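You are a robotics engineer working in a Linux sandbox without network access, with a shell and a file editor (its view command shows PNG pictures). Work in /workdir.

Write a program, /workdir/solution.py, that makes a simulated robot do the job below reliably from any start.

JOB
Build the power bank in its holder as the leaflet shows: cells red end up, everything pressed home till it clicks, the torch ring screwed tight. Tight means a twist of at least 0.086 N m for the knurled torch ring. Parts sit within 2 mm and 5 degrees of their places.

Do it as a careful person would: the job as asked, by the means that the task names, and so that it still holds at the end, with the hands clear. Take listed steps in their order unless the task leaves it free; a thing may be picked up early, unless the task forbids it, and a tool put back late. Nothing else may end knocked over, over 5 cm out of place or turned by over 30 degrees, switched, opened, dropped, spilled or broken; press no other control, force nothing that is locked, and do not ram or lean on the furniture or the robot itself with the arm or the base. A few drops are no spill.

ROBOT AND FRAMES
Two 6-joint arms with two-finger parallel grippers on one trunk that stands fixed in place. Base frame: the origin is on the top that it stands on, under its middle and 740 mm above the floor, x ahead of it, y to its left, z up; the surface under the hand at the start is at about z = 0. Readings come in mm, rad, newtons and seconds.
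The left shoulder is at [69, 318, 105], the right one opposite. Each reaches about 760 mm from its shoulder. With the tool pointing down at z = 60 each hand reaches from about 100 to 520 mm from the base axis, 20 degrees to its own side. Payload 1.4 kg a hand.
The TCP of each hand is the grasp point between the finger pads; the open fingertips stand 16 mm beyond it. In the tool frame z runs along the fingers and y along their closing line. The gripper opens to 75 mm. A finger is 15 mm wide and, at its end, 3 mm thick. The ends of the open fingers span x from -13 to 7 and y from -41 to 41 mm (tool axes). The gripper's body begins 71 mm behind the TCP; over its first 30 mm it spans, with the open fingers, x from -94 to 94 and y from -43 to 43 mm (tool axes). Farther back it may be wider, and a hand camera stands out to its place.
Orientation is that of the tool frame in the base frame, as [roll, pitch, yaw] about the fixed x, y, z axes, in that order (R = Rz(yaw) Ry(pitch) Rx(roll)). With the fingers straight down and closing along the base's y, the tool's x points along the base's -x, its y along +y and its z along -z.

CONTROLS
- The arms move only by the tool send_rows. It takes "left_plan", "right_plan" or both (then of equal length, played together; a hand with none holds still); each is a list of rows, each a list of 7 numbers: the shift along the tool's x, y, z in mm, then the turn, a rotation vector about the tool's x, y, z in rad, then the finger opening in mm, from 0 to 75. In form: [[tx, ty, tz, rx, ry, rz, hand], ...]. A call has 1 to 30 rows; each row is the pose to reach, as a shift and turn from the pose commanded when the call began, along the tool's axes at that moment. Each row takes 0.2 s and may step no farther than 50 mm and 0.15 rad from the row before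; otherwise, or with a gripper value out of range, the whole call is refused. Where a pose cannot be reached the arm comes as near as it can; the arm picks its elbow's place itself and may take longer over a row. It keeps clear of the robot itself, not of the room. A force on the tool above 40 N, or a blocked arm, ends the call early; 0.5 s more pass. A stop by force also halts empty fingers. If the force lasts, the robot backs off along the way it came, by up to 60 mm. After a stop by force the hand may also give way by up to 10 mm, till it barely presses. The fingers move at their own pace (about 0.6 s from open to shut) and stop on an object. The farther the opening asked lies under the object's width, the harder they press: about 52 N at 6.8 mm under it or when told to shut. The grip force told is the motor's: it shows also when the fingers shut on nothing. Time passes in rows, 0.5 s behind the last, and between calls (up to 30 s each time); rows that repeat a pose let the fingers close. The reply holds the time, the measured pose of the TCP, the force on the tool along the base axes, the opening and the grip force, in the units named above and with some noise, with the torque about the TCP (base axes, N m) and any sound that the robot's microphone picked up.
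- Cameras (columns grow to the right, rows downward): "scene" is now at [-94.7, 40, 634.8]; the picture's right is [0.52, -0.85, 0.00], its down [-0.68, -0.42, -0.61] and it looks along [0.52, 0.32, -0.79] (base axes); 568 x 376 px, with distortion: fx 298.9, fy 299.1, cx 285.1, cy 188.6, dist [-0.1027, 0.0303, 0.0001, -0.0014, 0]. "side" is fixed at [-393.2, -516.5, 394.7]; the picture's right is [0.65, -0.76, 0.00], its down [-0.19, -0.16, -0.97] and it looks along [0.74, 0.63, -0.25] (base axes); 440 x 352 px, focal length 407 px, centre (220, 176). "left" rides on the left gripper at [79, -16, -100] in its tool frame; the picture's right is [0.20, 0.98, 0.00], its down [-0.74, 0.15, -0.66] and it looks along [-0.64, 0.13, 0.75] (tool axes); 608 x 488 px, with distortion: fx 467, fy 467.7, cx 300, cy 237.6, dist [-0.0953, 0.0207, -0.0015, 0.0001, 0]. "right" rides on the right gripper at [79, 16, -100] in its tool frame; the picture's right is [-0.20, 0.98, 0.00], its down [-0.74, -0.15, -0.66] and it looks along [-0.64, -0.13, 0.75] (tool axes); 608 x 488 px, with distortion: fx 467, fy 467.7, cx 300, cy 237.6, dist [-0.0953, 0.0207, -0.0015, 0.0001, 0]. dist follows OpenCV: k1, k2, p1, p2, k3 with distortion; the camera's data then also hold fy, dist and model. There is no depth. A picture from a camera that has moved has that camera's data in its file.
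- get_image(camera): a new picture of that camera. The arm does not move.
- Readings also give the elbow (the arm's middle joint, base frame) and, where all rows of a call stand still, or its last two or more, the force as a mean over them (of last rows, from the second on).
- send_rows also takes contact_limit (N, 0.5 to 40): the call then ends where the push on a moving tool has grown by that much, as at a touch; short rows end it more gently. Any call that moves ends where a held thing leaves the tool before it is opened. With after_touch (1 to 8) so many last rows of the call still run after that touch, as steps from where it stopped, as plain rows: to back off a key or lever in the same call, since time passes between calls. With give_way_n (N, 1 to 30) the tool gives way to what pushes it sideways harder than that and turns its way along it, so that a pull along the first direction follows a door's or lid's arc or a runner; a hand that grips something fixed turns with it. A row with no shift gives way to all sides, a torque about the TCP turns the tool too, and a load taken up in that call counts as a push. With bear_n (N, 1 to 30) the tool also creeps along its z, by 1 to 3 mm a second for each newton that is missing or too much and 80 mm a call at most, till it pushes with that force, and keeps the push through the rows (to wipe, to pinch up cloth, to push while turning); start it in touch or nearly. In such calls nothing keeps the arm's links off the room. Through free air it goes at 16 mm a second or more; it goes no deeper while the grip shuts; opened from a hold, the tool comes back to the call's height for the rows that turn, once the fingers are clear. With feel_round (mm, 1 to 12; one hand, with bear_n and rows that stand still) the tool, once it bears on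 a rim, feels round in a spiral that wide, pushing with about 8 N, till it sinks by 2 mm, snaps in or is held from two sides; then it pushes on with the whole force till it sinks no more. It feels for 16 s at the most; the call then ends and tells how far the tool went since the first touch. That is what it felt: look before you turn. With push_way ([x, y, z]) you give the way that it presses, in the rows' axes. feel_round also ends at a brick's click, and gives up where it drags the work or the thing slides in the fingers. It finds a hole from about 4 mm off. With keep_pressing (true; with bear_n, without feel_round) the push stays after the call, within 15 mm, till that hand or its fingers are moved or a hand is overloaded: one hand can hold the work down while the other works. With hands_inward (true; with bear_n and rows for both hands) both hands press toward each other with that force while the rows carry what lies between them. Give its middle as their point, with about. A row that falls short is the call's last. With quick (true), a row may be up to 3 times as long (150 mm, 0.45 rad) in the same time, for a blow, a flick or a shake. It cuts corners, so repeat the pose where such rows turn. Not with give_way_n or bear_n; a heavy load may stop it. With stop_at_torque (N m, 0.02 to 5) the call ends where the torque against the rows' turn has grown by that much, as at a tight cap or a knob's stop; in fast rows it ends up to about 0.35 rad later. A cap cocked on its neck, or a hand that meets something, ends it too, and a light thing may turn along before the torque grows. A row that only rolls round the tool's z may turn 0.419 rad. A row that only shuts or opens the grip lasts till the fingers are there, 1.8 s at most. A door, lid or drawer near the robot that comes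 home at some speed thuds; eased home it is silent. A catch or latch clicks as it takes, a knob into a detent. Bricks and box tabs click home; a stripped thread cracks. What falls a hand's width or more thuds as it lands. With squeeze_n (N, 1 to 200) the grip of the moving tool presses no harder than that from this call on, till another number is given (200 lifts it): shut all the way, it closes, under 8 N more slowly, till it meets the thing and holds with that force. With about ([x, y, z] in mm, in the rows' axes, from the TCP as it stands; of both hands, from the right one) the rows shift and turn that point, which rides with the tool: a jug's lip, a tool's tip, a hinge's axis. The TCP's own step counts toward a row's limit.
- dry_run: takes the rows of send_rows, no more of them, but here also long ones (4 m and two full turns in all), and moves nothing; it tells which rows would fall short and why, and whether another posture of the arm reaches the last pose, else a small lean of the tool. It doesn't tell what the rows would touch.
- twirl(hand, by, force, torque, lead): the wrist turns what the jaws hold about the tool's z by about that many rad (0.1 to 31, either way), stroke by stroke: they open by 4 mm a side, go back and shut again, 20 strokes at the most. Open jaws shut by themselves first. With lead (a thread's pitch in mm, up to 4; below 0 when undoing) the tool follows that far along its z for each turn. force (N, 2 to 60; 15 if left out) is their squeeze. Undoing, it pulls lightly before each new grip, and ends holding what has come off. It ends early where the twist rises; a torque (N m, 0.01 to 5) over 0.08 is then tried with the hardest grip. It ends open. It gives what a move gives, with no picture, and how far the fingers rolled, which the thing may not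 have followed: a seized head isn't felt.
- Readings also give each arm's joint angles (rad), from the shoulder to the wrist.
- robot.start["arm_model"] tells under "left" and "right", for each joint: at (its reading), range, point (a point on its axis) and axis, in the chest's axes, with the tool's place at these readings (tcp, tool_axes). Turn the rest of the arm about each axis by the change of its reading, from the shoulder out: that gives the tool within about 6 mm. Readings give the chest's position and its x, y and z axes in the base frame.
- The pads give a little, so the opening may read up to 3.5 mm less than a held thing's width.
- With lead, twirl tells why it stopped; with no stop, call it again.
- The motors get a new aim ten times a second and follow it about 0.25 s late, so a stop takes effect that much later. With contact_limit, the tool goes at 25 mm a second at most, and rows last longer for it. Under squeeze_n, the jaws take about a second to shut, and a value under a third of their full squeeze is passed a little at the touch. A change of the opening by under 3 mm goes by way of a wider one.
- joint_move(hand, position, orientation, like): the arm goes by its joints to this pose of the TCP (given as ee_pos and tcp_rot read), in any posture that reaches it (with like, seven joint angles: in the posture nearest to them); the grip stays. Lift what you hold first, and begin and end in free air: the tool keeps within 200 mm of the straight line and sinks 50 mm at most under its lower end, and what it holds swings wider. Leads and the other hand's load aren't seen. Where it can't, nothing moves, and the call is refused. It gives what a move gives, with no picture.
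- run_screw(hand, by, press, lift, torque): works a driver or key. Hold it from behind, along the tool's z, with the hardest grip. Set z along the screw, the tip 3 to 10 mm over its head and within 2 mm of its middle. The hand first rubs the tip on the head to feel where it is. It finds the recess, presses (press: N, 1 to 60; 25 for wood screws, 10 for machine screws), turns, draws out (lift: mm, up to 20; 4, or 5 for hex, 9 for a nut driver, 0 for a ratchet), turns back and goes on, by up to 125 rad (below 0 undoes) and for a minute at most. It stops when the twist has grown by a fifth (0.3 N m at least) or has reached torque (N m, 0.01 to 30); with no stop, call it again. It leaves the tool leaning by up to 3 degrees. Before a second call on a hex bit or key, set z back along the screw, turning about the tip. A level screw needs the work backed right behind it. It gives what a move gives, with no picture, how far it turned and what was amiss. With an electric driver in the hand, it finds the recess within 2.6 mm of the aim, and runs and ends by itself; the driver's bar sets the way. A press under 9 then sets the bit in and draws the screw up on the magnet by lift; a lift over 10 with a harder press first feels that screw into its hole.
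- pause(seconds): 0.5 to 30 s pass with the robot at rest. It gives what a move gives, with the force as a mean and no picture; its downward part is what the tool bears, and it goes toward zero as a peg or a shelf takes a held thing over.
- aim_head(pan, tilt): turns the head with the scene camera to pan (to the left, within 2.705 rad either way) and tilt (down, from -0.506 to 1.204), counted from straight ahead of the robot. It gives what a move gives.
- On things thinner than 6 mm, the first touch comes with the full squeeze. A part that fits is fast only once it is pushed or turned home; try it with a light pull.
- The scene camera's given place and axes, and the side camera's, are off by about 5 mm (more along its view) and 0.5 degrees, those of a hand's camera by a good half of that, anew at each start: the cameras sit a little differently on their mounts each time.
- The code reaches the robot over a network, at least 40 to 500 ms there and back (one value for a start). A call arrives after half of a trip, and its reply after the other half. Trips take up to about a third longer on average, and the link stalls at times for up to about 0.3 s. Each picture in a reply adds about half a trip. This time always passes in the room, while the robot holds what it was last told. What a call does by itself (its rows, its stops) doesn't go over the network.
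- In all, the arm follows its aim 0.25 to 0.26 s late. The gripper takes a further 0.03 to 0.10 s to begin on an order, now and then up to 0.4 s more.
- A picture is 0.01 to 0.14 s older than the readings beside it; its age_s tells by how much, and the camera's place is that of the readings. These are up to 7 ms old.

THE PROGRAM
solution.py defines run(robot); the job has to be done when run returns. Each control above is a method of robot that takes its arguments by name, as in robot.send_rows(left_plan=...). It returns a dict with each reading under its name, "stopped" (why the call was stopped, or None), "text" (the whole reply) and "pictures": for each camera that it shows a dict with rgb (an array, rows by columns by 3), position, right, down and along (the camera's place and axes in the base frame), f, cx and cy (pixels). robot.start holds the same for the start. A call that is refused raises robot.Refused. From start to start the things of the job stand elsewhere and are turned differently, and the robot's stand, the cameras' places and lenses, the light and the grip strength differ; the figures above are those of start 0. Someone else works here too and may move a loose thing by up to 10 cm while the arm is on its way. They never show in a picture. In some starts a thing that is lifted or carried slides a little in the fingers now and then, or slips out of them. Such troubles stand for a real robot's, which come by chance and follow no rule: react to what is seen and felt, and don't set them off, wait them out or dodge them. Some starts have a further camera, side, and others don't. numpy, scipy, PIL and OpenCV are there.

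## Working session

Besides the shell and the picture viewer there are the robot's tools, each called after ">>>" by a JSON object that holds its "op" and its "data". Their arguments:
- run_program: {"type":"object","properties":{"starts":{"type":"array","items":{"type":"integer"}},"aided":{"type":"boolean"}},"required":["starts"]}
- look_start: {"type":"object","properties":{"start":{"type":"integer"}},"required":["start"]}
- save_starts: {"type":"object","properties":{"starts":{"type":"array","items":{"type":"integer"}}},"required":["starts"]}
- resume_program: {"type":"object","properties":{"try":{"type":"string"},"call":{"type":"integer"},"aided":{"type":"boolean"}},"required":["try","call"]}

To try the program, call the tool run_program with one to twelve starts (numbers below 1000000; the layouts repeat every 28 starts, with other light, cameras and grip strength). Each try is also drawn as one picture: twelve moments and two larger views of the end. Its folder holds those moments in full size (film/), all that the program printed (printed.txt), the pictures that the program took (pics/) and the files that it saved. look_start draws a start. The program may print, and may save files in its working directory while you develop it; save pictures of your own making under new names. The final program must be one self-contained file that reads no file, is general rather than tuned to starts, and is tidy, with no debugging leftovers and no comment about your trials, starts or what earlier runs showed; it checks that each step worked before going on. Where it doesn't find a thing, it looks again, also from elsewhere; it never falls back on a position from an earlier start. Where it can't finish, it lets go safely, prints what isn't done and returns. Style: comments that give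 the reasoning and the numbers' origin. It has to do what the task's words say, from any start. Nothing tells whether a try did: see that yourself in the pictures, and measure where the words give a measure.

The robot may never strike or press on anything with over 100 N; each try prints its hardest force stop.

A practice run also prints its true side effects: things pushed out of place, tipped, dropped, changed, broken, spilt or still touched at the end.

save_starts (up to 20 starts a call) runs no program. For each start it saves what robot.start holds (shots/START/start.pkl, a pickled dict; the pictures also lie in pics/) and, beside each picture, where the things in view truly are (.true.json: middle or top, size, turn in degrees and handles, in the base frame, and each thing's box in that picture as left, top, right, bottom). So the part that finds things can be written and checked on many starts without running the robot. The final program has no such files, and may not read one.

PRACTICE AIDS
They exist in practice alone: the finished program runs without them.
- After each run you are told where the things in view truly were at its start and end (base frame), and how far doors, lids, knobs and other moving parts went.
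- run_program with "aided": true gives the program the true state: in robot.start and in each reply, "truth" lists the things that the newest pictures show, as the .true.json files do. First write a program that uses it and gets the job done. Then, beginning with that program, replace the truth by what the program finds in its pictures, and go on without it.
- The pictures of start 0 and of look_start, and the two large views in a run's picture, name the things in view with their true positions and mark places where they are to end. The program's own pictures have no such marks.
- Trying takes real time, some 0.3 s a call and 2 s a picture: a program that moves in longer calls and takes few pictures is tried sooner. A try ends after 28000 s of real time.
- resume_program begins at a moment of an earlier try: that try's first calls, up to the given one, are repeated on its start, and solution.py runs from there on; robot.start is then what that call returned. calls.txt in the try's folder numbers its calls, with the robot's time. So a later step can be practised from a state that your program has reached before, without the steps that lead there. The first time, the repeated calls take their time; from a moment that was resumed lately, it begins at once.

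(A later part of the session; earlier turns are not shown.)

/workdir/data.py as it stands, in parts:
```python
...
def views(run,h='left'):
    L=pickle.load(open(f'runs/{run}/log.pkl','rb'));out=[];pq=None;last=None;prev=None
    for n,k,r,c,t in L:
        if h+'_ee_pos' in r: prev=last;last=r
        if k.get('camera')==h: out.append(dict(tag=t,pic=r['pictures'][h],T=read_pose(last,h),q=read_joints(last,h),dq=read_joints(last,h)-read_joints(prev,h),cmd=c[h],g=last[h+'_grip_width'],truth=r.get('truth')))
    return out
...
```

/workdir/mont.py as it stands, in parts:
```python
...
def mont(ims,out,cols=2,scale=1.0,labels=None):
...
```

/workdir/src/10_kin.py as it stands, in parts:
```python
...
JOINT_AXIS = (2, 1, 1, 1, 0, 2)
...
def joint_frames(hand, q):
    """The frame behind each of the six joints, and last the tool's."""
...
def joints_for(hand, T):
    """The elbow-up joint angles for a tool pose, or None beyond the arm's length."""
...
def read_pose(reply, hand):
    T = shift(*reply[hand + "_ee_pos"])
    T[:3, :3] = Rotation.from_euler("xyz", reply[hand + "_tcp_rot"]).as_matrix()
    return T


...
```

```bash
cd /workdir && cat data.py mont.py shapes_dev.py t2.py t3.py dev/collect.py dev/survey.py
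```

```text
exec(open('src/10_kin.py').read())
import pickle
from mont import *
np.set_printoptions(precision=2,suppress=True,linewidth=200)
def views(run,h='left'):
    L=pickle.load(open(f'runs/{run}/log.pkl','rb'));out=[];pq=None;last=None;prev=None
    for n,k,r,c,t in L:
        if h+'_ee_pos' in r: prev=last;last=r
        if k.get('camera')==h: out.append(dict(tag=t,pic=r['pictures'][h],T=read_pose(last,h),q=read_joints(last,h),dq=read_joints(last,h)-read_joints(prev,h),cmd=c[h],g=last[h+'_grip_width'],truth=r.get('truth')))
    return out
exec(open('src/20_cam.py').read())
import sys,cv2,numpy as np
def mont(ims,out,cols=2,scale=1.0,labels=None):
    ims=[cv2.resize(i,None,fx=scale,fy=scale,interpolation=cv2.INTER_CUBIC if scale>1 else cv2.INTER_AREA) for i in ims]
    H=max(i.shape[0] for i in ims);W=max(i.shape[1] for i in ims)
    rows=(len(ims)+cols-1)//cols
    M=np.zeros((rows*H,cols*W,3),np.uint8)
    for k,i in enumerate(ims):
        i=i.copy()
        if labels: cv2.putText(i,str(labels[k]),(4,14),0,0.45,(0,255,255),1)
        M[k//cols*H:k//cols*H+i.shape[0],k%cols*W:k%cols*W+i.shape[1]]=i
    cv2.imwrite(out,M)
def grid(im,x0,y0,x1,y1,sc,step=20,gamma=1.0):
    c=(255*(im[y0:y1,x0:x1]/255.)**gamma).astype(np.uint8)
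    c=cv2.resize(c,None,fx=sc,fy=sc,interpolation=cv2.INTER_CUBIC)
    for x in range((x0+step-1)//step*step,x1,step):
        cv2.putText(c,str(x),(int((x-x0+.5)*sc)-10,10),0,0.33,(0,0,255),1)
        for y in range((y0+step-1)//step*step,y1,step):
            cv2.circle(c,(int((x-x0+.5)*sc),int((y-y0+.5)*sc)),1,(0,255,0),-1)
    for y in range((y0+step-1)//step*step,y1,step): cv2.putText(c,str(y),(0,int((y-y0+.5)*sc)+3),0,0.33,(0,0,255),1)
    return c
from data import *
from scipy.optimize import least_squares
BRIGHT=np.ones(3)/3; ANY=np.zeros(3)
BLUE=np.array([-1.,0,1]);RED=np.array([1.,-1,0]);GREEN=np.array([-.7,1,-.3])
GRID=[(21.*i,10.5*j) for i in range(-2,3) for j in(-1,1)]
def holder(eye,p=(144,80,116.6,53.6,66,31,2,1.8,112,49,5,12)):
    L,W,l,w,sx,sy,sz,sr,rl,rw,rz,h=p
    E=box_outline(eye,L,W,None,0,6,2*BRIGHT+BLUE)
    E+=box_outline(eye,l,w,0,None,4,-BRIGHT)
    for a,b,out,n in sides(rl,rw,3):
        if (a-eye[:2])@out>0.62*eye[2]: E.append(line((*a,rz),(*b,rz),(*out,0),-BRIGHT,n))
    for a,b,out,n in sides(l,w,4):
        if 0<(a-eye[:2])@out<0.3*eye[2]: E.append(line((*a,0),(*b,0),(*out,0),-BRIGHT,n))
    E+=[circle(i*sx,j*sy,sz,sr,-2*BRIGHT,10) for i in(-1,1) for j in(-1,1)]
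    return np.vstack(E)
def blue(eye,p=(107,44,6,2)):
    return np.vstack(box_outline(eye,p[0],p[1],-p[3],0,2,1.5*BLUE)+[circle(x,y,0,p[2],-1.5*BLUE,12) for x,y in GRID])
def orange(eye,p=(107,44,4,8)):
    return np.vstack(box_outline(eye,p[0],p[1],-p[3],0,3,3*RED)+[circle(x,y,0,p[2],BLUE,12) for x,y in GRID])
def draw(p,shape,T,fit=None,sc=2):
    im=cv2.resize(p.rgb[:,:,::-1],None,fx=sc,fy=sc,interpolation=cv2.INTER_CUBIC)
    uv=p.project(apply(T,shape(inv(T)[:3,3])[:,:3]))
    for u in uv: cv2.circle(im,tuple(np.rint(((u+.5)*sc-.5)*16).astype(int).tolist()),16,(255,0,255),-1,cv2.LINE_AA,4)
    if fit is not None and fit.count:
        for u in p.project(apply(T,fit.points)): cv2.circle(im,tuple(np.rint(((u+.5)*sc-.5)*16).astype(int).tolist()),16,(0,255,255),-1,cv2.LINE_AA,4)
    lo=np.clip(uv.min(0)-15,0,[p.width-10,p.height-10])*sc;hi=np.clip(uv.max(0)+15,10,[p.width,p.height])*sc
    return im[int(lo[1]):int(hi[1]),int(lo[0]):int(hi[0])][::-1,::-1]
def brute(p,shape,O,R=16,st=8):
    best=None
    for dx in np.arange(-R,R+1,st):
      for dy in np.arange(-R,R+1,st):
        f=Fit(p,shape,inv(p.pose)@O@shift(dx,dy),spread(10,10,8,3,3,4),(14,8,5,3,2))
        if best is None or f.count>best.count:best=f
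    return best
def shapefit(pics,fits,shape,p0,fixed=(),it=3,sig=3):
    p=np.array(p0,float);Ts=[f.pose for f in fits]
    for _ in range(it):
        A=np.eye(len(p))/sig**2;b=(np.array(p0)-p)/sig**2;fits=[];rs=[]
        for k in fixed:A[k,k]=1e9;b[k]=0
        for i,pic in enumerate(pics):
            f=Fit(pic,lambda e:shape(e,p),Ts[i],spread(30,30,30,10,10,10),(5,3) if _<it-1 else (3,2));T=Ts[i]=f.pose;fits.append(f)
            eye=inv(T)[:3,3];E=shape(eye,p)
            pts,nrm,place,n=find_edges(pic,E,T,4 if _<it-1 else 2)
            idx=[np.argmin(np.linalg.norm(E[:,:3]-x,axis=1)) for x in pts]
            fun=lambda pp,v:(pic.project(apply(T@from_vec(v),shape(eye,pp)[idx,:3]))*nrm).sum(1)
            try:
              r0=fun(p,np.zeros(6));m=place-r0
              Jp=np.stack([(fun(p+1e-4*e,np.zeros(6))-r0)/1e-4 for e in np.eye(len(p))],1);Jv=np.stack([(fun(p,1e-5*e)-r0)/1e-5 for e in np.eye(6)],1)
            except Exception as e: print(e);continue
            w=1/(1+(m/(1.5 if _<it-2 else 0.5))**2)/.09
            Hvv=np.linalg.inv((Jv.T*w)@Jv+1e-6*np.eye(6));Hpv=(Jp.T*w)@Jv
            A+=(Jp.T*w)@Jp-Hpv@Hvv@Hpv.T;b+=Jp.T@(w*m)-Hpv@Hvv@(Jv.T@(w*m));rs+=list(m)
        p+=np.linalg.solve(A,b)
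    print(shape.__name__,p,'+-',np.sqrt(np.diag(np.linalg.inv(A))),'mad',np.median(np.abs(rs)).round(2),'share',np.array([f.share for f in fits]))
    return p,fits
from shapes_dev import *
D=pickle.load(open('cal1.pkl','rb'))
X0=shift(79,-16,-100);a=np.array([-.6428,.1335,.7543]);r=np.array([.2033,.979,0]);X0[:3,:3]=Rotation.from_matrix(np.c_[r,np.cross(a,r),a]).as_matrix()
def grav(q):
    F=joint_frames('left',q);ms=[(1,1.5,(0,0,132)),(2,1.0,(125,0,55)),(3,.45,(0,0,-50)),(4,.4,(0,0,0)),(5,.8,(0,0,-70))]
    tau=np.zeros(6)
    for k,m,c in ms:
        P=apply(F[k],c)
        for j in range(k+1): tau[j]+=np.cross(P-F[j][:3,3],[0,0,-9.81e-3*m])@F[j][:3,JOINT_AXIS[j]]
    return tau
for run,R in D.items():
    R=[d for d in R if d['share']>0.8]
    Xn=from_vec(np.mean([to_vec(inv(X0)@inv(tool_at('left',d['q']))@d['C']) for d in R],0));Xn=X0@Xn
    print(np.std([to_vec(inv(X0)@inv(tool_at('left',d['q']))@d['C']) for d in R],0)*[1,1,1,57,57,57],np.std([to_vec(inv(X0)@inv(d['T'])@d['C']) for d in R],0)*[1,1,1,57,57,57])
    for d in R: d['tau']=grav(d['q']);d['qc']=joints_for('left',d['C']@inv(Xn));d['lag']=joints_for('left',d['cmd'])-d['qc']
    tags=['holder','blue contact plate','orange cell spacer']
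    def test(names,src='qc',show=False):
        G={'X':[3,3,3,.02,.02,.02],'off':[.05]*6,'obj':[20,20,5,.2]+[.4,.4,.3,.005]+[.4,.4,3,.005],'s':[.03],'flex':[.001,.01,.01,.1,.1,.1],'lash':[.02]*6,'glash':[.02]*6,'tool':[5,5,5,.1,.1,.1],'gain':[.05]*6,'base':[5,5,5,.03,.03,.03],'lag':[1]*6,'sin':[.03]*12,'len':[3]*5}
        names=['X','off','obj','s']+names;sg=np.concatenate([G[n] for n in names])
        def un(x):
            o={n:np.zeros(len(G[n])) for n in G};i=0
            for n in names:o[n]=(x*sg)[i:i+len(G[n])];i+=len(G[n])
            return o
        def err(x):
            o=un(x);E=[]
            for d in R:
                q=d[src];q=q+o['off']+o['flex']*d['tau']+o['lash']*np.sign(d['dq'])+o['glash']*np.tanh(d['tau']/.03)+o['gain']*q+o['lag']*d['lag']+o['sin'][:6]*np.sin(q)+o['sin'][6:]*(np.cos(q)-1)
                C=shift(60,300,60)@from_vec(o['base'])@shift(-60,-300,-60)@tool_at('left',q)@from_vec(o['tool'])@X0@from_vec(o['X']);k=tags.index(d['tag'])
                M=d['M'].copy()
                if k==0:M[:3,3]*=1+o['s'][0]
                O=d['O']@flat(*o['obj'][4*k:4*k+4])
                e=to_vec(inv(O)@C@M);B=(turn(2,-q[0])@O)[:3,:3];E.append(np.r_[B@e[:3],B@e[3:]/DEG])
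            return np.array(E)
        s=least_squares(lambda x:np.r_[(err(x)/[.4,.4,.4,.15,.15,.15]).ravel(),x],np.zeros(len(sg)),max_nfev=6)
        print(names[4:],src,'rms',err(s.x).std(0),round(s.cost))
        if show:
            for n,v in un(s.x).items():
                if n in names: print('   ',n,v*np.where(np.array(G[n])<.25,57.3,1) if n not in('s','gain') else v*100)
        return err(s.x)
    print(run)
    test([],show=True);test([],'q')
    for n in('flex','lash','glash','tool','gain','base','lag','sin'):test([n])
    test(['flex','lash','glash','tool','gain','base'],show=True)
from shapes_dev import *
def XN(h):
    s=1 if h=='left' else -1
    X=shift(78.6,-16.3*s,-100);a=np.array([-.6428,.1335*s,.7543]);r=np.array([.2033*s,.979,0]);X[:3,:3]=Rotation.from_matrix(np.c_[r,np.cross(a,r),a]).as_matrix();return X
V0=views('004_start0');V2=views('004_start2')
p=Picture(V0[33]['pic']);X=XN('left')@shift(0,1,0)
def tri(a,b):
    f=lambda v:(p.project(apply(inv(X),[[v[0],-37.5-v[1],v[2]],[v[0],37.5+v[1],v[2]]]))-[a,b]).ravel()
    s=least_squares(f,[0,0,10]);return s.x
A,B,C,E_=tri((175,139),(426,183)),tri((166,137),(435,182)),tri((121,190),(474,244)),tri((175,170),(415,209))
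def ony(uv,y):
    d=X[:3,:3]@p.rays(uv)[0];return X[:3,3]+d*(y-X[1,3])/d[1]
def onz(uv,z):
    d=X[:3,:3]@p.rays(uv)[0];return X[:3,3]+d*(z-X[2,3])/d[2]
F=ony((398,422),37.5+2)-[0,37.5,0]
def lin(z):
    P=onz((566,347),z)*[1,-1,1];u=p.project(apply(inv(X),P));return np.cross(np.r_[u-[121,190],0],[-121,89,0])[2]
z=least_squares(lambda v:lin(v[0]),[-30]).x[0];D=onz((566,347),z)-[0,37.5,0]
G=onz((350,418),-67)-[0,37.5,0];H=onz((318,430),-68)-[0,37.5,0];I=onz((300,467),-73)-[0,37.5,0]
p0=np.r_[A,B,C,D,E_,F,G,H,I];print(p0.reshape(-1,3))
def fingers(eye,p,g):
    A,B,C,D,E,F,G,H,I=np.reshape(p,(-1,3))+[0,g/2,0];out=[]
    def seg(a,b,o,n,s=1,cut=0.06):
        a,b=a+(b-a)*cut,b-(b-a)*cut;m=np.array([1,s,1]);out.append(line(a*m,b*m,np.array(o)*m,-2*BRIGHT,n))
    for s in(1,-1):
        seg(A,B,(1,0,1),3,s,0.2);seg(B,C,(0,1,0),12,s);seg(C,D,(0,1,0),16,s);seg(A,E,(0,-1,0),8,s,.12);seg(E,F,(0,-1,0),24,s)
    k=1 if h=='left' else -1;seg(G,G+[0,6,0],(0,0,1),10,k);seg(H,I,(0,-1,0),10,k)
    return np.vstack(out)
groups=[]
for s in range(28):
    st=pickle.load(open(f'shots/{s}/start.pkl','rb'))
    for h in('left','right'):groups.append((h,[(Picture(st['pictures'][h]),75)]))
for V in(V0,V2):groups.append(('left',[(Picture(v['pic']),g) for v,g in zip(V[20:25]+V[32:35],(75,55,44,30,18,75,75,75))]))
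pr=spread(2,2,3,.3,.3,.3)
Ts=[inv(XN(h)) for h,_ in groups];P=p0.copy()
for it,reach in enumerate((20,16,12,8,6,5,4,3,3,2,2,2,2,2)):
    Aa=np.eye(len(P))/3**2;b=(p0-P)/3**2*(it<6);rs=[];sh=[]
    for i,(h,pics) in enumerate(groups):
        T=Ts[i];JP=[];JV=[];M=[]
        for pic,g in pics:
            E=fingers(0,P,g);pts,nrm,place,n=find_edges(pic,E,T,reach)
            idx=[np.argmin(np.linalg.norm(E[:,:3]-x,axis=1)) for x in pts]
            fun=lambda pp,v:(pic.project(apply(from_vec(v)@T,fingers(0,pp,g)[idx,:3]))*nrm).sum(1)
            r0=fun(P,np.zeros(6));M.append(place-r0)
            JP.append(np.stack([(fun(P+1e-4*e,np.zeros(6))-r0)/1e-4 for e in np.eye(len(P))],1));JV.append(np.stack([(fun(P,1e-5*e)-r0)/1e-5 for e in np.eye(6)],1))
        m,Jp,Jv=np.concatenate(M),np.vstack(JP),np.vstack(JV);e0=-to_vec(T@XN(h));dv=np.zeros(6)
        for k in range(4):
            w=1/(1+((m-Jv@dv)/(reach/(1+k)))**2)**2/.09;Hvv=np.linalg.inv((Jv.T*w)@Jv+pr);gv=Jv.T@(w*m)+pr@e0;dv=Hvv@gv
        Hpv=(Jp.T*w)@Jv;Aa+=(Jp.T*w)@Jp-Hpv@Hvv@Hpv.T;b+=Jp.T@(w*m)-Hpv@dv;rs+=list(m-Jv@dv);Ts[i]=from_vec(dv)@T;sh.append((abs(m-Jv@dv)<.7).sum()/len(pics))
    if it>0:P+=np.linalg.solve(Aa,b)
    print(reach,np.median(np.abs(rs)).round(2),end='; ')
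print(P.reshape(-1,3),np.array(sh).round())
E=np.array([to_vec(inv(XN(h))@inv(T)) for (h,_),T in zip(groups,Ts)])*[1,1,1,57.3,57.3,57.3]
print(E[0:56:2].mean(0),E[0:56:2].std(0),E[1:56:2].mean(0),E[1:56:2].std(0),E[[0,56,4,57]],np.sqrt(np.diag(Hvv))*[1,1,1,57,57,57],sep='\n')
mont([draw(groups[i][1][k][0],lambda e:fingers(e,P,groups[i][1][k][1]),Ts[i],None,1.3) for i,k in((56,3),(5,0))],'v/a.png',2)
import pickle
LOG=[]
def run(robot):
    rng=np.random.default_rng(0)
    def call(n,**k):
        r=getattr(robot,n)(**k); r.pop('text',None); LOG.append((n,k,r,{h:cmd[h].copy() for h in cmd},tag[0])); return r
    tag=['']
    cmd={}
    def sync(h,T):
        cmd[h]=T
        return call('joint_move',hand=h,position=[float(v) for v in T[:3,3]],orientation=[float(v) for v in Rotation.from_matrix(T[:3,:3]).as_euler('xyz')])
    def go(h,Ts,g=75):
        q=joints_for(h,cmd[h]); rows=[]; P=cmd[h]
        for T in Ts:
            q1=joints_for(h,T); d=to_vec(inv(P)@T)
            n=int(max(np.linalg.norm(d[:3])/35,np.linalg.norm(d[3:])/0.12,abs(q1-q).max()/0.15))+1
            rows+=[tool_at(h,q+(q1-q)*i/n) for i in range(1,n+1)]; q=q1;P=T
        while rows:
            part,rows=rows[:22],rows[22:]
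            plan=[[*map(float,to_vec(inv(cmd[h])@T)),g] for T in part]; cmd[h]=part[-1]
            r=call('send_rows',**{h+'_plan':plan})
            if r['stopped'] or any('reach' in k for k in r): print(tag,r['stopped'],[(k,r[k]) for k in r if 'reach' in k])
    st=robot.start
    LOG.append(('start',{},st,{},''))
    truth={t['name']:t for t in st['truth']}
    bx=truth['blue contact plate']['centre'][1]
    for h,s in(('left',1),('right',-1)):
        T=read_pose(st,h); sync(h,flat(T[0,3],T[1,3],140)@DOWN)
        go(h,[tool_at(h,[joints_for(h,cmd[h])[0],-0.2,-0.1,-0.2,0,0]),tool_at(h,[s*1.5,-0.2,-0.1,-0.2,0,0])])
    tag[0]='scene'
    for pan in(-0.6,0,0.6):
        call('aim_head',pan=pan,tilt=0.95); r=call('get_image',camera='scene')
        for t in r['truth']: truth.setdefault(t['name'],t)
    h='left'
    go(h,[tool_at(h,[0,-0.2,-0.1,-0.2,0,0])])
    def view(P,yaw,pitch,roll,d,g=75):
        b=np.arctan2(P[1]-ARM_BASE[h][1],P[0]-60)
        R=turn(2,b)@turn(1,-pitch*DEG)@turn(0,roll*DEG)@turn(2,yaw*DEG)@DOWN
        pt=np.array([79,-16,-100])+d*np.array([-0.46,0.1,0.88])
        T=shift(*(np.array(P)-R[:3,:3]@pt))@R
        if joint_room(h,T)<0.03 or np.hypot(*(T[:2,3]-ARM_BASE[h][:2]))<140: print('skip',tag,yaw,pitch,roll,d); return
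        path=[]
        for U in(cmd[h],T):
            if U[2,3]<120: path.append(shift(z=120-U[2,3])@U)
        if any(joint_room(h,U)<0.02 for U in path): return
        go(h,path+[T],g); call('get_image',camera=h)
    H=HOLD[int(bx)]
    tag[0]='holder'
    for yaw in(-100,-50,0,50,100):
        for pitch,roll,d in((0,0,260),(-15,0,240),(15,10,250),(0,-15,230),(0,0,190)):
            view((*H,12),yaw,pitch,roll,d)
    tag[0]='fingers'
    for g in (75,55,44,30,18,0,75):
        view((*H,12),100,0,0,260,g)
    for n in('blue contact plate','red contact plate','power bank board','grey cell spacer','orange cell spacer'):
        tag[0]=n
        for yaw,pitch,roll,d in((80,0,0,250),(80,0,0,190),(0,-12,0,230),(0,0,0,185),(0,25,0,250),(-80,0,0,250),(-80,0,0,190)):
            view(truth[n]['centre'],yaw,pitch,roll,d)
    for n,P in EXTRA.get(int(bx),[]):
        tag[0]=n
        for yaw,pitch,roll,d in((70,15,0,200),(0,0,0,230),(0,15,0,180),(-70,15,0,200)):
            view(P,yaw,pitch,roll,d)
    pickle.dump(LOG,open('log.pkl','wb'))
HOLD={539:(320,330),130:(320,-68),569:(318,332)}
EXTRA={539:[('cell',(261,96,69)),('cell',(404,355,65)),('cover',(507,405,8)),('ring',(505,303,8)),('reflector',(549,168,8)),('sleeve',(488,47,80))]}
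import pickle,os
def run(robot):
    cmd={};st=robot.start
    for h in('left','right'):
        T=read_pose(st,h);T=cmd[h]=flat(T[0,3],T[1,3],140)@DOWN
        robot.joint_move(hand=h,position=[float(v) for v in T[:3,3]],orientation=[float(v) for v in Rotation.from_matrix(T[:3,:3]).as_euler('xyz')])
    plan={}
    for h in cmd:
        q=joints_for(h,cmd[h]);q1=np.array([0,-50,5,-60,0,0])*DEG
        plan[h+'_plan']=[[*map(float,to_vec(inv(cmd[h])@tool_at(h,q+(q1-q)*i/22))),75] for i in range(1,23)]
    r=robot.send_rows(**plan)
    print(r['stopped'],[k for k in r if 'reach' in k or 'leant' in k],os.path.exists('/workdir/NOTES.md'),os.cpu_count())
    for pan in(-0.55,0.1,0.75):
        robot.aim_head(pan=pan,tilt=0.98); robot.get_image(camera='scene')
```

```bash
cd /workdir && cat > t1.py <<'E'
from data import *
V=views('004_start0')
idx=[2,12,28,31,33,38,40,46,52,55,57,59]
mont([V[i]['pic']['rgb'][::-1,::-1,::-1] for i in idx],'v/a.png',3,0.85,[f"{i} {V[i]['tag']}" for i in idx])
E
python3 t1.py; ls start0/pics pics | head -30
```

```text
pics:

start0/pics:
000_left.json
000_left.png
000_right.json
000_right.png
000_scene.json
000_scene.png
000_side.json
000_side.png
```

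View /workdir/v/a.png

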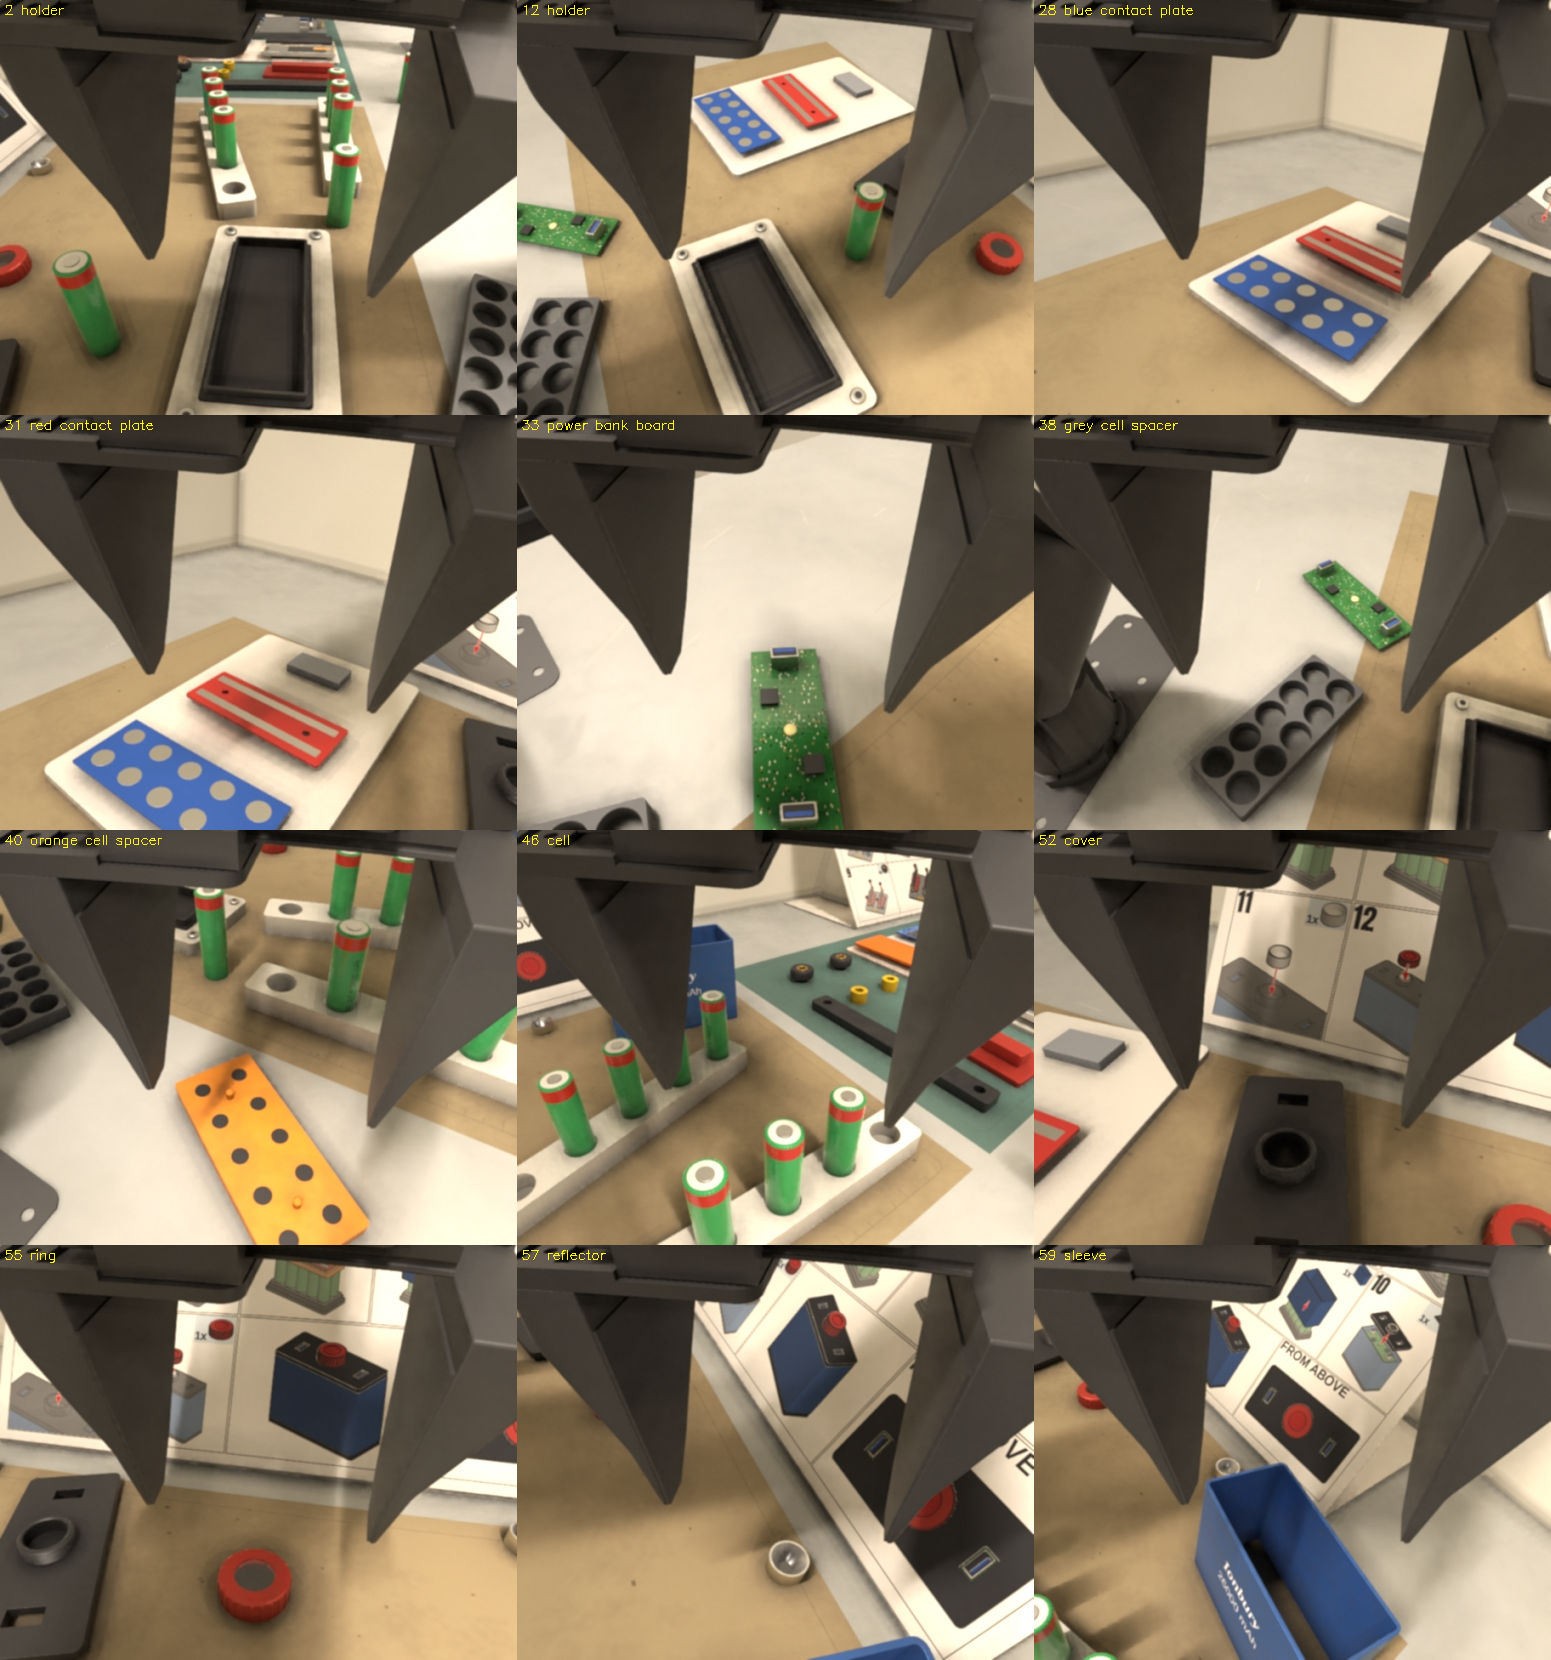

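View /workdir/start0/pics/000_scene.png

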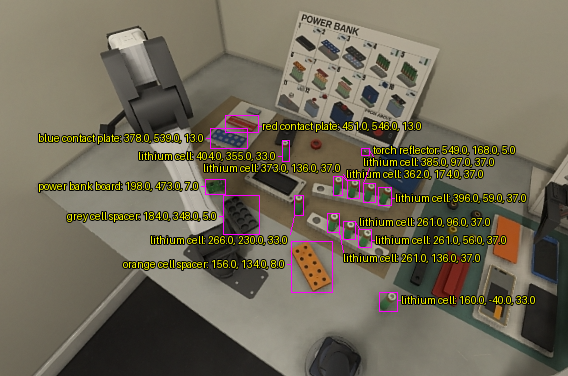

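```bash
cd /workdir && timeout 500 python3 t2.py | cut -c1-150; cat dev/fric.py; head -c 1500 runs/006_start2/calls.txt
```

```text
[0.41 0.52 0.41 0.07 0.08 0.07] [0.45 0.49 0.38 0.06 0.06 0.05]
004_start0
[] qc rms [0.63 0.65 0.22 0.5  0.27 0.13] 371
    X [-0.38  3.81 -1.11 -0.22 -0.14  0.35]
    off [-1.04 -0.28  1.09 -1.02  1.67 -1.81]
    obj [-1.74 -5.28 -2.07 -2.06 -2.02  1.52  0.36 -0.13 -0.23  3.48  1.81 -0.23]
    s [1.47]
[] q rms [0.62 0.66 0.29 0.48 0.28 0.12] 349
['flex'] qc rms [0.47 0.61 0.25 0.5  0.21 0.13] 310
['lash'] qc rms [0.54 0.36 0.2  0.5  0.24 0.05] 308
['glash'] qc rms [0.57 0.62 0.2  0.5  0.24 0.13] 337
['tool'] qc rms [0.63 0.65 0.22 0.5  0.27 0.13] 370
['gain'] qc rms [0.55 0.58 0.32 0.5  0.21 0.13] 296
['base'] qc rms [0.47 0.57 0.26 0.17 0.18 0.12] 112
['lag'] qc rms [0.56 0.63 0.23 0.47 0.27 0.11] 333
['sin'] qc rms [0.47 0.58 0.33 0.49 0.14 0.12] 260
['flex', 'lash', 'glash', 'tool', 'gain', 'base'] qc rms [0.28 0.28 0.18 0.13 0.09 0.05] 40
    X [ 0.1   0.83  0.02 -0.27 -0.02  0.06]
    off [-0.5   0.59  0.16 -0.56  1.85 -0.61]
    obj [ 0.03 -4.66  0.39 -2.02  0.1  -0.18 -0.04  0.01  0.21 -0.05  3.03 -0.36]
    s [1.27]
    flex [-0.   -0.08  0.17  0.6   2.14 -0.  ]
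    lash [-0.13 -0.01 -0.   -0.09 -0.03 -0.03]
    glash [-0.    0.09  0.03 -0.   -0.14  0.  ]
    tool [-1.7   0.57 -1.46 -0.05  0.07  1.86]
    gain [ 0.33  1.84 -0.17  1.01 -0.13  0.02]
    base [ 2.6  -3.93  1.2  -0.24 -1.   -0.18]
[0.38 0.33 0.27 0.05 0.08 0.06] [0.45 0.3  0.27 0.05 0.07 0.06]
004_start2
[] qc rms [0.69 0.89 0.51 0.15 0.29 0.14] 328
    X [ 0.36  2.22 -0.09 -0.04 -0.05  0.18]
    off [-0.4   0.31  0.63  0.84 -0.85 -2.02]
    obj [ 3.67 -7.97 -2.01 -2.39 -1.68 -1.66 -0.01 -0.87  2.94 -3.54  0.63 -0.56]
    s [2.]
[] q rms [0.84 0.92 0.59 0.15 0.33 0.16] 405
['flex'] qc rms [0.54 0.84 0.39 0.17 0.24 0.14] 252
['lash'] qc rms [0.51 0.44 0.49 0.15 0.3  0.06] 208
['glash'] qc rms [0.58 0.84 0.56 0.16 0.28 0.14] 302
['tool'] qc rms [0.68 0.89 0.51 0.15 0.29 0.14] 328
['gain'] qc rms [0.42 0.68 0.45 0.15 0.31 0.15] 218
['base'] qc rms [0.5  0.72 0.29 0.16 0.22 0.13] 151
['lag'] qc rms [0.51 0.56 0.46 0.15 0.31 0.11] 229
['sin'] qc rms [0.44 0.7  0.47 0.15 0.27 0.14] 200
['flex', 'lash', 'glash', 'tool', 'gain', 'base'] qc rms [0.32 0.25 0.24 0.12 0.14 0.06] 52
    X [ 0.29  0.45  0.35 -0.15  0.05  0.05]
    off [ 0.2  -0.02 -0.83  1.4  -0.51 -0.69]
    obj [ 1.73 -2.84  1.07 -1.9   0.   -0.15 -0.03 -0.37 -0.07  0.08  2.41 -0.02]
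    s [1.28]
    flex [-0.   -0.    0.31  0.13 -0.65 -0.  ]
    lash [-0.16 -0.03 -0.   -0.06 -0.04 -0.08]
    glash [ 0.   -0.   -0.13 -0.    0.16  0.  ]
    tool [-1.43  1.06 -0.08  0.06  0.05  1.67]
    gain [-0.03  0.72 -0.46 -0.81 -0.43  0.04]
    base [ 8.97 -1.91 -0.48 -0.2  -0.5   0.07]
import pickle
LOG=[]
def run(robot):
    try: run2(robot)
    finally: pickle.dump(LOG,open('log.pkl','wb'))
def run2(robot):
    rng=np.random.default_rng(0)
    def call(n,**k):
        r=getattr(robot,n)(**k); r.pop('text',None); LOG.append((n,k,r,{h:cmd[h].copy() for h in cmd},tag[0])); return r
    tag=['']
    cmd={};h='left'
    def sync(h,T):
        cmd[h]=T
        return call('joint_move',hand=h,position=[float(v) for v in T[:3,3]],orientation=[float(v) for v in Rotation.from_matrix(T[:3,:3]).as_euler('xyz')])
    def rows(qs,g=75):
        part=[tool_at(h,q) for q in qs]
        plan=[[*map(float,to_vec(inv(cmd[h])@T)),g] for T in part]; cmd[h]=part[-1]
        return call('send_rows',**{h+'_plan':plan})
    def go(q1):
        q=joints_for(h,cmd[h]);n=int(abs(q1-q).max()/0.1)+1
        return rows([q+(q1-q)*i/n for i in range(1,n+1)])
    st=robot.start
    LOG.append(('start',{},st,{},''))
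    T=read_pose(st,h); sync(h,flat(T[0,3],T[1,3],140)@DOWN)
    go(joints_for(h,flat(320,325,140,90*DEG)@DOWN))
    q0=joints_for(h,flat(320,325,90,90*DEG)@DOWN);go(q0)
    tag[0]='hyst'
    sg=np.array([1,1,-1,1,-1,-1])
    for a in np.r_[np.arange(0,1.55,.15),np.arange(1.35,-1.55,-.15),np.arange(-1.35,0.9,.15)]:
        rows([q0+sg*a*DEG]); call('get_image',camera=h)
    for name,amps,rep in(('d1',np.linspace(1.4,0.4,8),1),('d2',np.linspace(1.0,0.3,6),2),('d3',np.linspace(1.4,0.4,16),1)):
        for k in range(5):
            tag[0]='away';q=q0+rng.normal(0,1,6)*DEG;go(q+rng.normal(0,2,6)*DEG)
            tag[0]=name;rows([q+sg*a*DEG*(-1)**i for i,a in enumerate(amps) for _ in range(rep)]+[q])
    pickle.dump(LOG,open('log.pkl','wb'))
1 0.9 s joint_move
2 4.2 s send_rows
3 5.3 s send_rows
4 6.2 s send_rows
5 6.3 s get_image
6 7.3 s send_rows
7 7.5 s get_image
8 8.5 s send_rows
9 8.7 s get_image
10 9.6 s send_rows
11 9.8 s get_image
12 10.8 s send_rows
13 11.0 s get_image
14 11.9 s send_rows
15 12.1 s get_image
16 13.1 s send_rows
17 13.3 s get_image
18 14.3 s send_rows
19 14.4 s get_image
20 15.4 s send_rows
21 15.6 s get_image
22 16.6 s send_rows
23 16.8 s get_image
24 17.7 s send_rows
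25 17.9 s get_image
26 18.9 s send_rows
27 19.1 s get_image
28 20.1 s send_rows
29 20.2 s get_image
30 21.2 s send_rows
31 21.4 s get_image
32 22.4 s send_rows
33 22.5 s get_image
34 23.5 s send_rows
35 23.7 s get_image
36 24.7 s send_rows
37 24.8 s get_image
38 25.8 s send_rows
39 26.0 s get_image
40 27.0 s send_rows
41 27.1 s get_image
42 28.1 s send_rows
43 28.3 s get_image
44 29.3 s send_rows
45 29.4 s get_image
46 30.4 s send_rows
47 30.6 s get_image
48 31.6 s send_rows
49 31.8 s get_image
50 32.7 s send_rows
51 32.9 s get_image
52 33.9 s send_rows
53 34.1 s get_image
54 35.0 s send_rows
55 35.2 s get_image
56 36.2 s send_rows
57 36.4 s get_image
58 37.4 s send_rows
59 37.5 s get_image
60 38.5 s send_rows
61 38.7 s get_image
62 39.7 s send_rows
63 39.8 s get_image
64 40.8 s send_rows
65 41.0 s get_image
66 42.0 s send_rows
67 42.1 s get_image
68 43.1 s send_rows
69 43.3 s get_image
70 44.3 s send_rows
71 44.5 s get_image
72 45.4 s send_rows
73 45.6 s get_image
74 46.6 s send_rows
75 46.8 s get_image
76 47.7 s send_rows
```

```bash
cd /workdir && cat > t1.py <<'E'
from data import *
V=views('004_start0')
idx=[22,24,25]
mont([V[i]['pic']['rgb'][::-1,::-1,::-1] for i in idx],'v/a.png',3,0.85,[f"{i} {V[i]['tag']}" for i in idx])
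# stiffness from friction run
L=pickle.load(open('runs/006_start2/log.pkl','rb'))+pickle.load(open('runs/004_start2/log.pkl','rb'))
X=[];Y=[]
for n,k,r,c,t in L:
    if n=='send_rows' and 'left_plan' in k and not r['stopped']:
        T=read_pose(r,'left');q=joints_for('left',T);qc=joints_for('left',c['left'])
        if q is None or qc is None: continue
        F=joint_frames('left',q);f=np.array(r['left_ft_force']);m=np.array(r['left_wrist_torque'])
        tau=[(np.cross((T[:3,3]-F[j][:3,3])/1000,f)+m)@F[j][:3,JOINT_AXIS[j]] for j in range(6)]
        if abs(qc-q).max()<0.03: X.append(qc-q);Y.append(tau)
X=np.array(X);Y=np.array(Y)
for j in range(6):
    p=np.polyfit(X[:,j],Y[:,j],1);print(j,p,np.std(Y[:,j]-np.polyval(p,X[:,j])).round(3),np.corrcoef(X[:,j],Y[:,j])[0,1].round(2))
print({k:v for k,v in L[5][2].items() if k!='pictures'})
E
python3 t1.py
```

```text
0 [-36.45  -0.03] 0.204 -0.67
1 [ 9.82 -0.09] 0.396 0.21
2 [-94.82  -0.14] 0.649 -0.8
3 [32.81  0.02] 0.542 0.51
4 [ 5.16 -0.  ] 0.162 0.23
5 [ 3.23 -0.03] 0.103 0.21
{'stopped': None, 'taken': '', 'truth': [{'name': 'blue contact plate', 'centre': [312.0, 569.0, 13.0], 'size': [107.0, 44.0, 2.0], 'yaw': -72.0, 'tilt': 0, 'foot_top_z': [12.0, 14.0]}, {'name': 'red contact plate', 'centre': [384.0, 589.0, 13.0], 'size': [100.0, 38.0, 2.0], 'yaw': -76.0, 'tilt': 0, 'foot_top_z': [12.0, 14.0]}, {'name': 'torch reflector', 'centre': [209.0, -44.0, 5.0], 'size': [20.0, 20.0, 10.0], 'yaw': -111.0, 'tilt': 0, 'foot_top_z': [0.0, 10.0]}, {'name': 'grey cell spacer', 'centre': [92.0, 533.0, 5.0], 'size': [107.0, 44.0, 10.0], 'yaw': -103.0, 'tilt': 0, 'foot_top_z': [0.0, 10.0]}, {'name': 'lithium cell', 'centre': [130.0, 193.0, 37.0], 'size': [18.0, 18.0, 65.0], 'yaw': -68.0, 'tilt': 0, 'foot_top_z': [4.0, 69.0]}, {'name':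 'lithium cell', 'centre': [145.0, 156.0, 37.0], 'size': [18.0, 18.0, 65.0], 'yaw': -21.0, 'tilt': 0, 'foot_top_z': [4.0, 69.0]}, {'name': 'lithium cell', 'centre': [160.0, 119.0, 37.0], 'size': [18.0, 18.0, 65.0], 'yaw': 26.0, 'tilt': 0, 'foot_top_z': [4.0, 69.0]}, {'name': 'lithium cell', 'centre': [175.0, 81.0, 37.0], 'size': [18.0, 18.0, 65.0], 'yaw': 73.0, 'tilt': 0, 'foot_top_z': [4.0, 69.0]}, {'name': 'lithium cell', 'centre': [355.0, 10.0, 33.0], 'size': [18.0, 18.0, 65.0], 'yaw': 61.0, 'tilt': 0, 'foot_top_z': [0.0, 65.0]}, {'name': 'lithium cell', 'centre': [445.0, 313.0, 33.0], 'size': [18.0, 18.0, 65.0], 'yaw': 32.0, 'tilt': 0, 'foot_top_z': [0.0, 65.0]}, {'name': 'lithium cell', 'centre': [444.0, 117.0, 33.0], 'size': [18.0, 18.0, 65.0], 'yaw': -99.0, 'tilt': 0, 'foot_top_z': [0.0, 65.0]}, {'name': 'lithium cell', 'centre': [315.0, 143.0, 37.0], 'size': [18.0, 18.0, 65.0], 'yaw': 100.0, 'tilt': 0, 'foot_top_z': [4.0, 69.0]}, {'name': 'lithium cell', 'centre': [317.0, 103.0, 37.0], 'size': [18.0, 18.0, 65.0], 'yaw': 147.0, 'tilt': 0, 'foot_top_z': [4.0, 69.0]}, {'name': 'lithium cell', 'centre': [318.0, 63.0, 37.0], 'size': [18.0, 18.0, 65.0], 'yaw': -166.0, 'tilt': 0, 'foot_top_z': [4.0, 69.0]}, {'name': 'orange cell spacer', 'centre': [390.0, 343.0, 8.0], 'size': [107.0, 44.0, 15.0], 'yaw': -96.0, 'tilt': 0, 'foot_top_z': [0.0, 15.0]}, {'name': 'power bank board', 'centre': [193.0, 471.0, 7.0], 'size': [98.0, 36.0, 14.0], 'yaw': -4.0, 'tilt': 0, 'foot_top_z': [0.0, 15.0]}]}
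```

View /workdir/v/a.png

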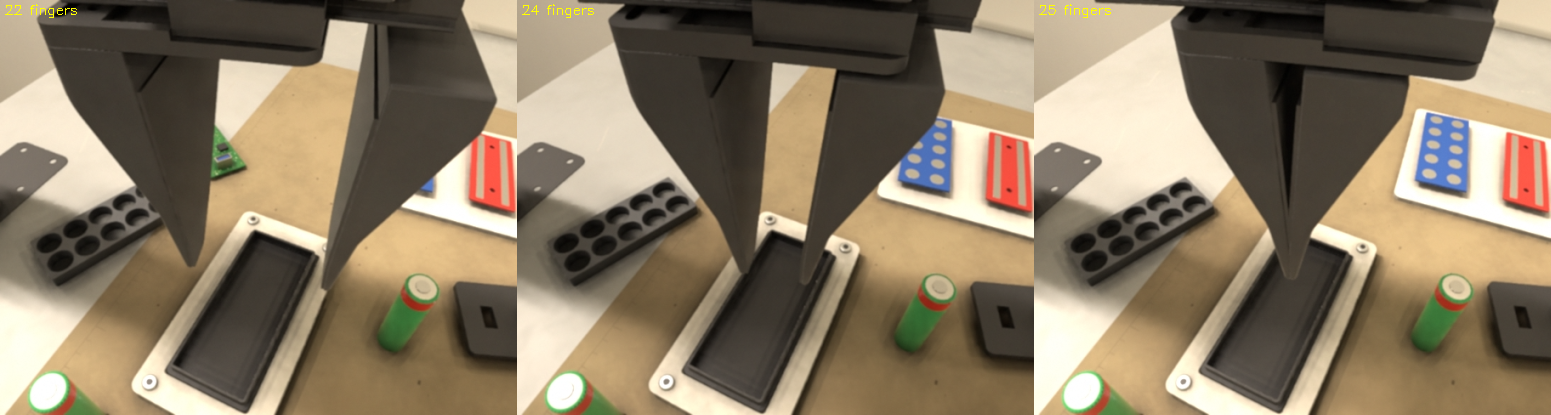

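```bash
cd /workdir && cat > t1.py <<'E'
from data import *
V=views('004_start0')
def crop(i,x,y,w=200,h=170):
    im=V[i]['pic']['rgb'][::-1,::-1,::-1];x=int(x/0.85);y=int(y/0.85)
    x0=max(0,min(608-w,x-w//2));y0=max(0,min(488-h,y-h//2))
    return cv2.resize((255*(im[y0:y0+h,x0:x0+w]/255.)**0.7).astype(np.uint8),(500,425),interpolation=cv2.INTER_CUBIC)
mont([crop(38,245,320,220,187),crop(38,322,190,140,119),crop(33,275,325,250,212),crop(52,250,330,230,195),crop(55,60,320,230,195),crop(55,255,340,120,102),crop(57,272,318,80,68),crop(46,265,330,140,119),crop(40,275,320,260,221)],'v/a.png',3)
E
python3 t1.py
```

```text
(no output)
```

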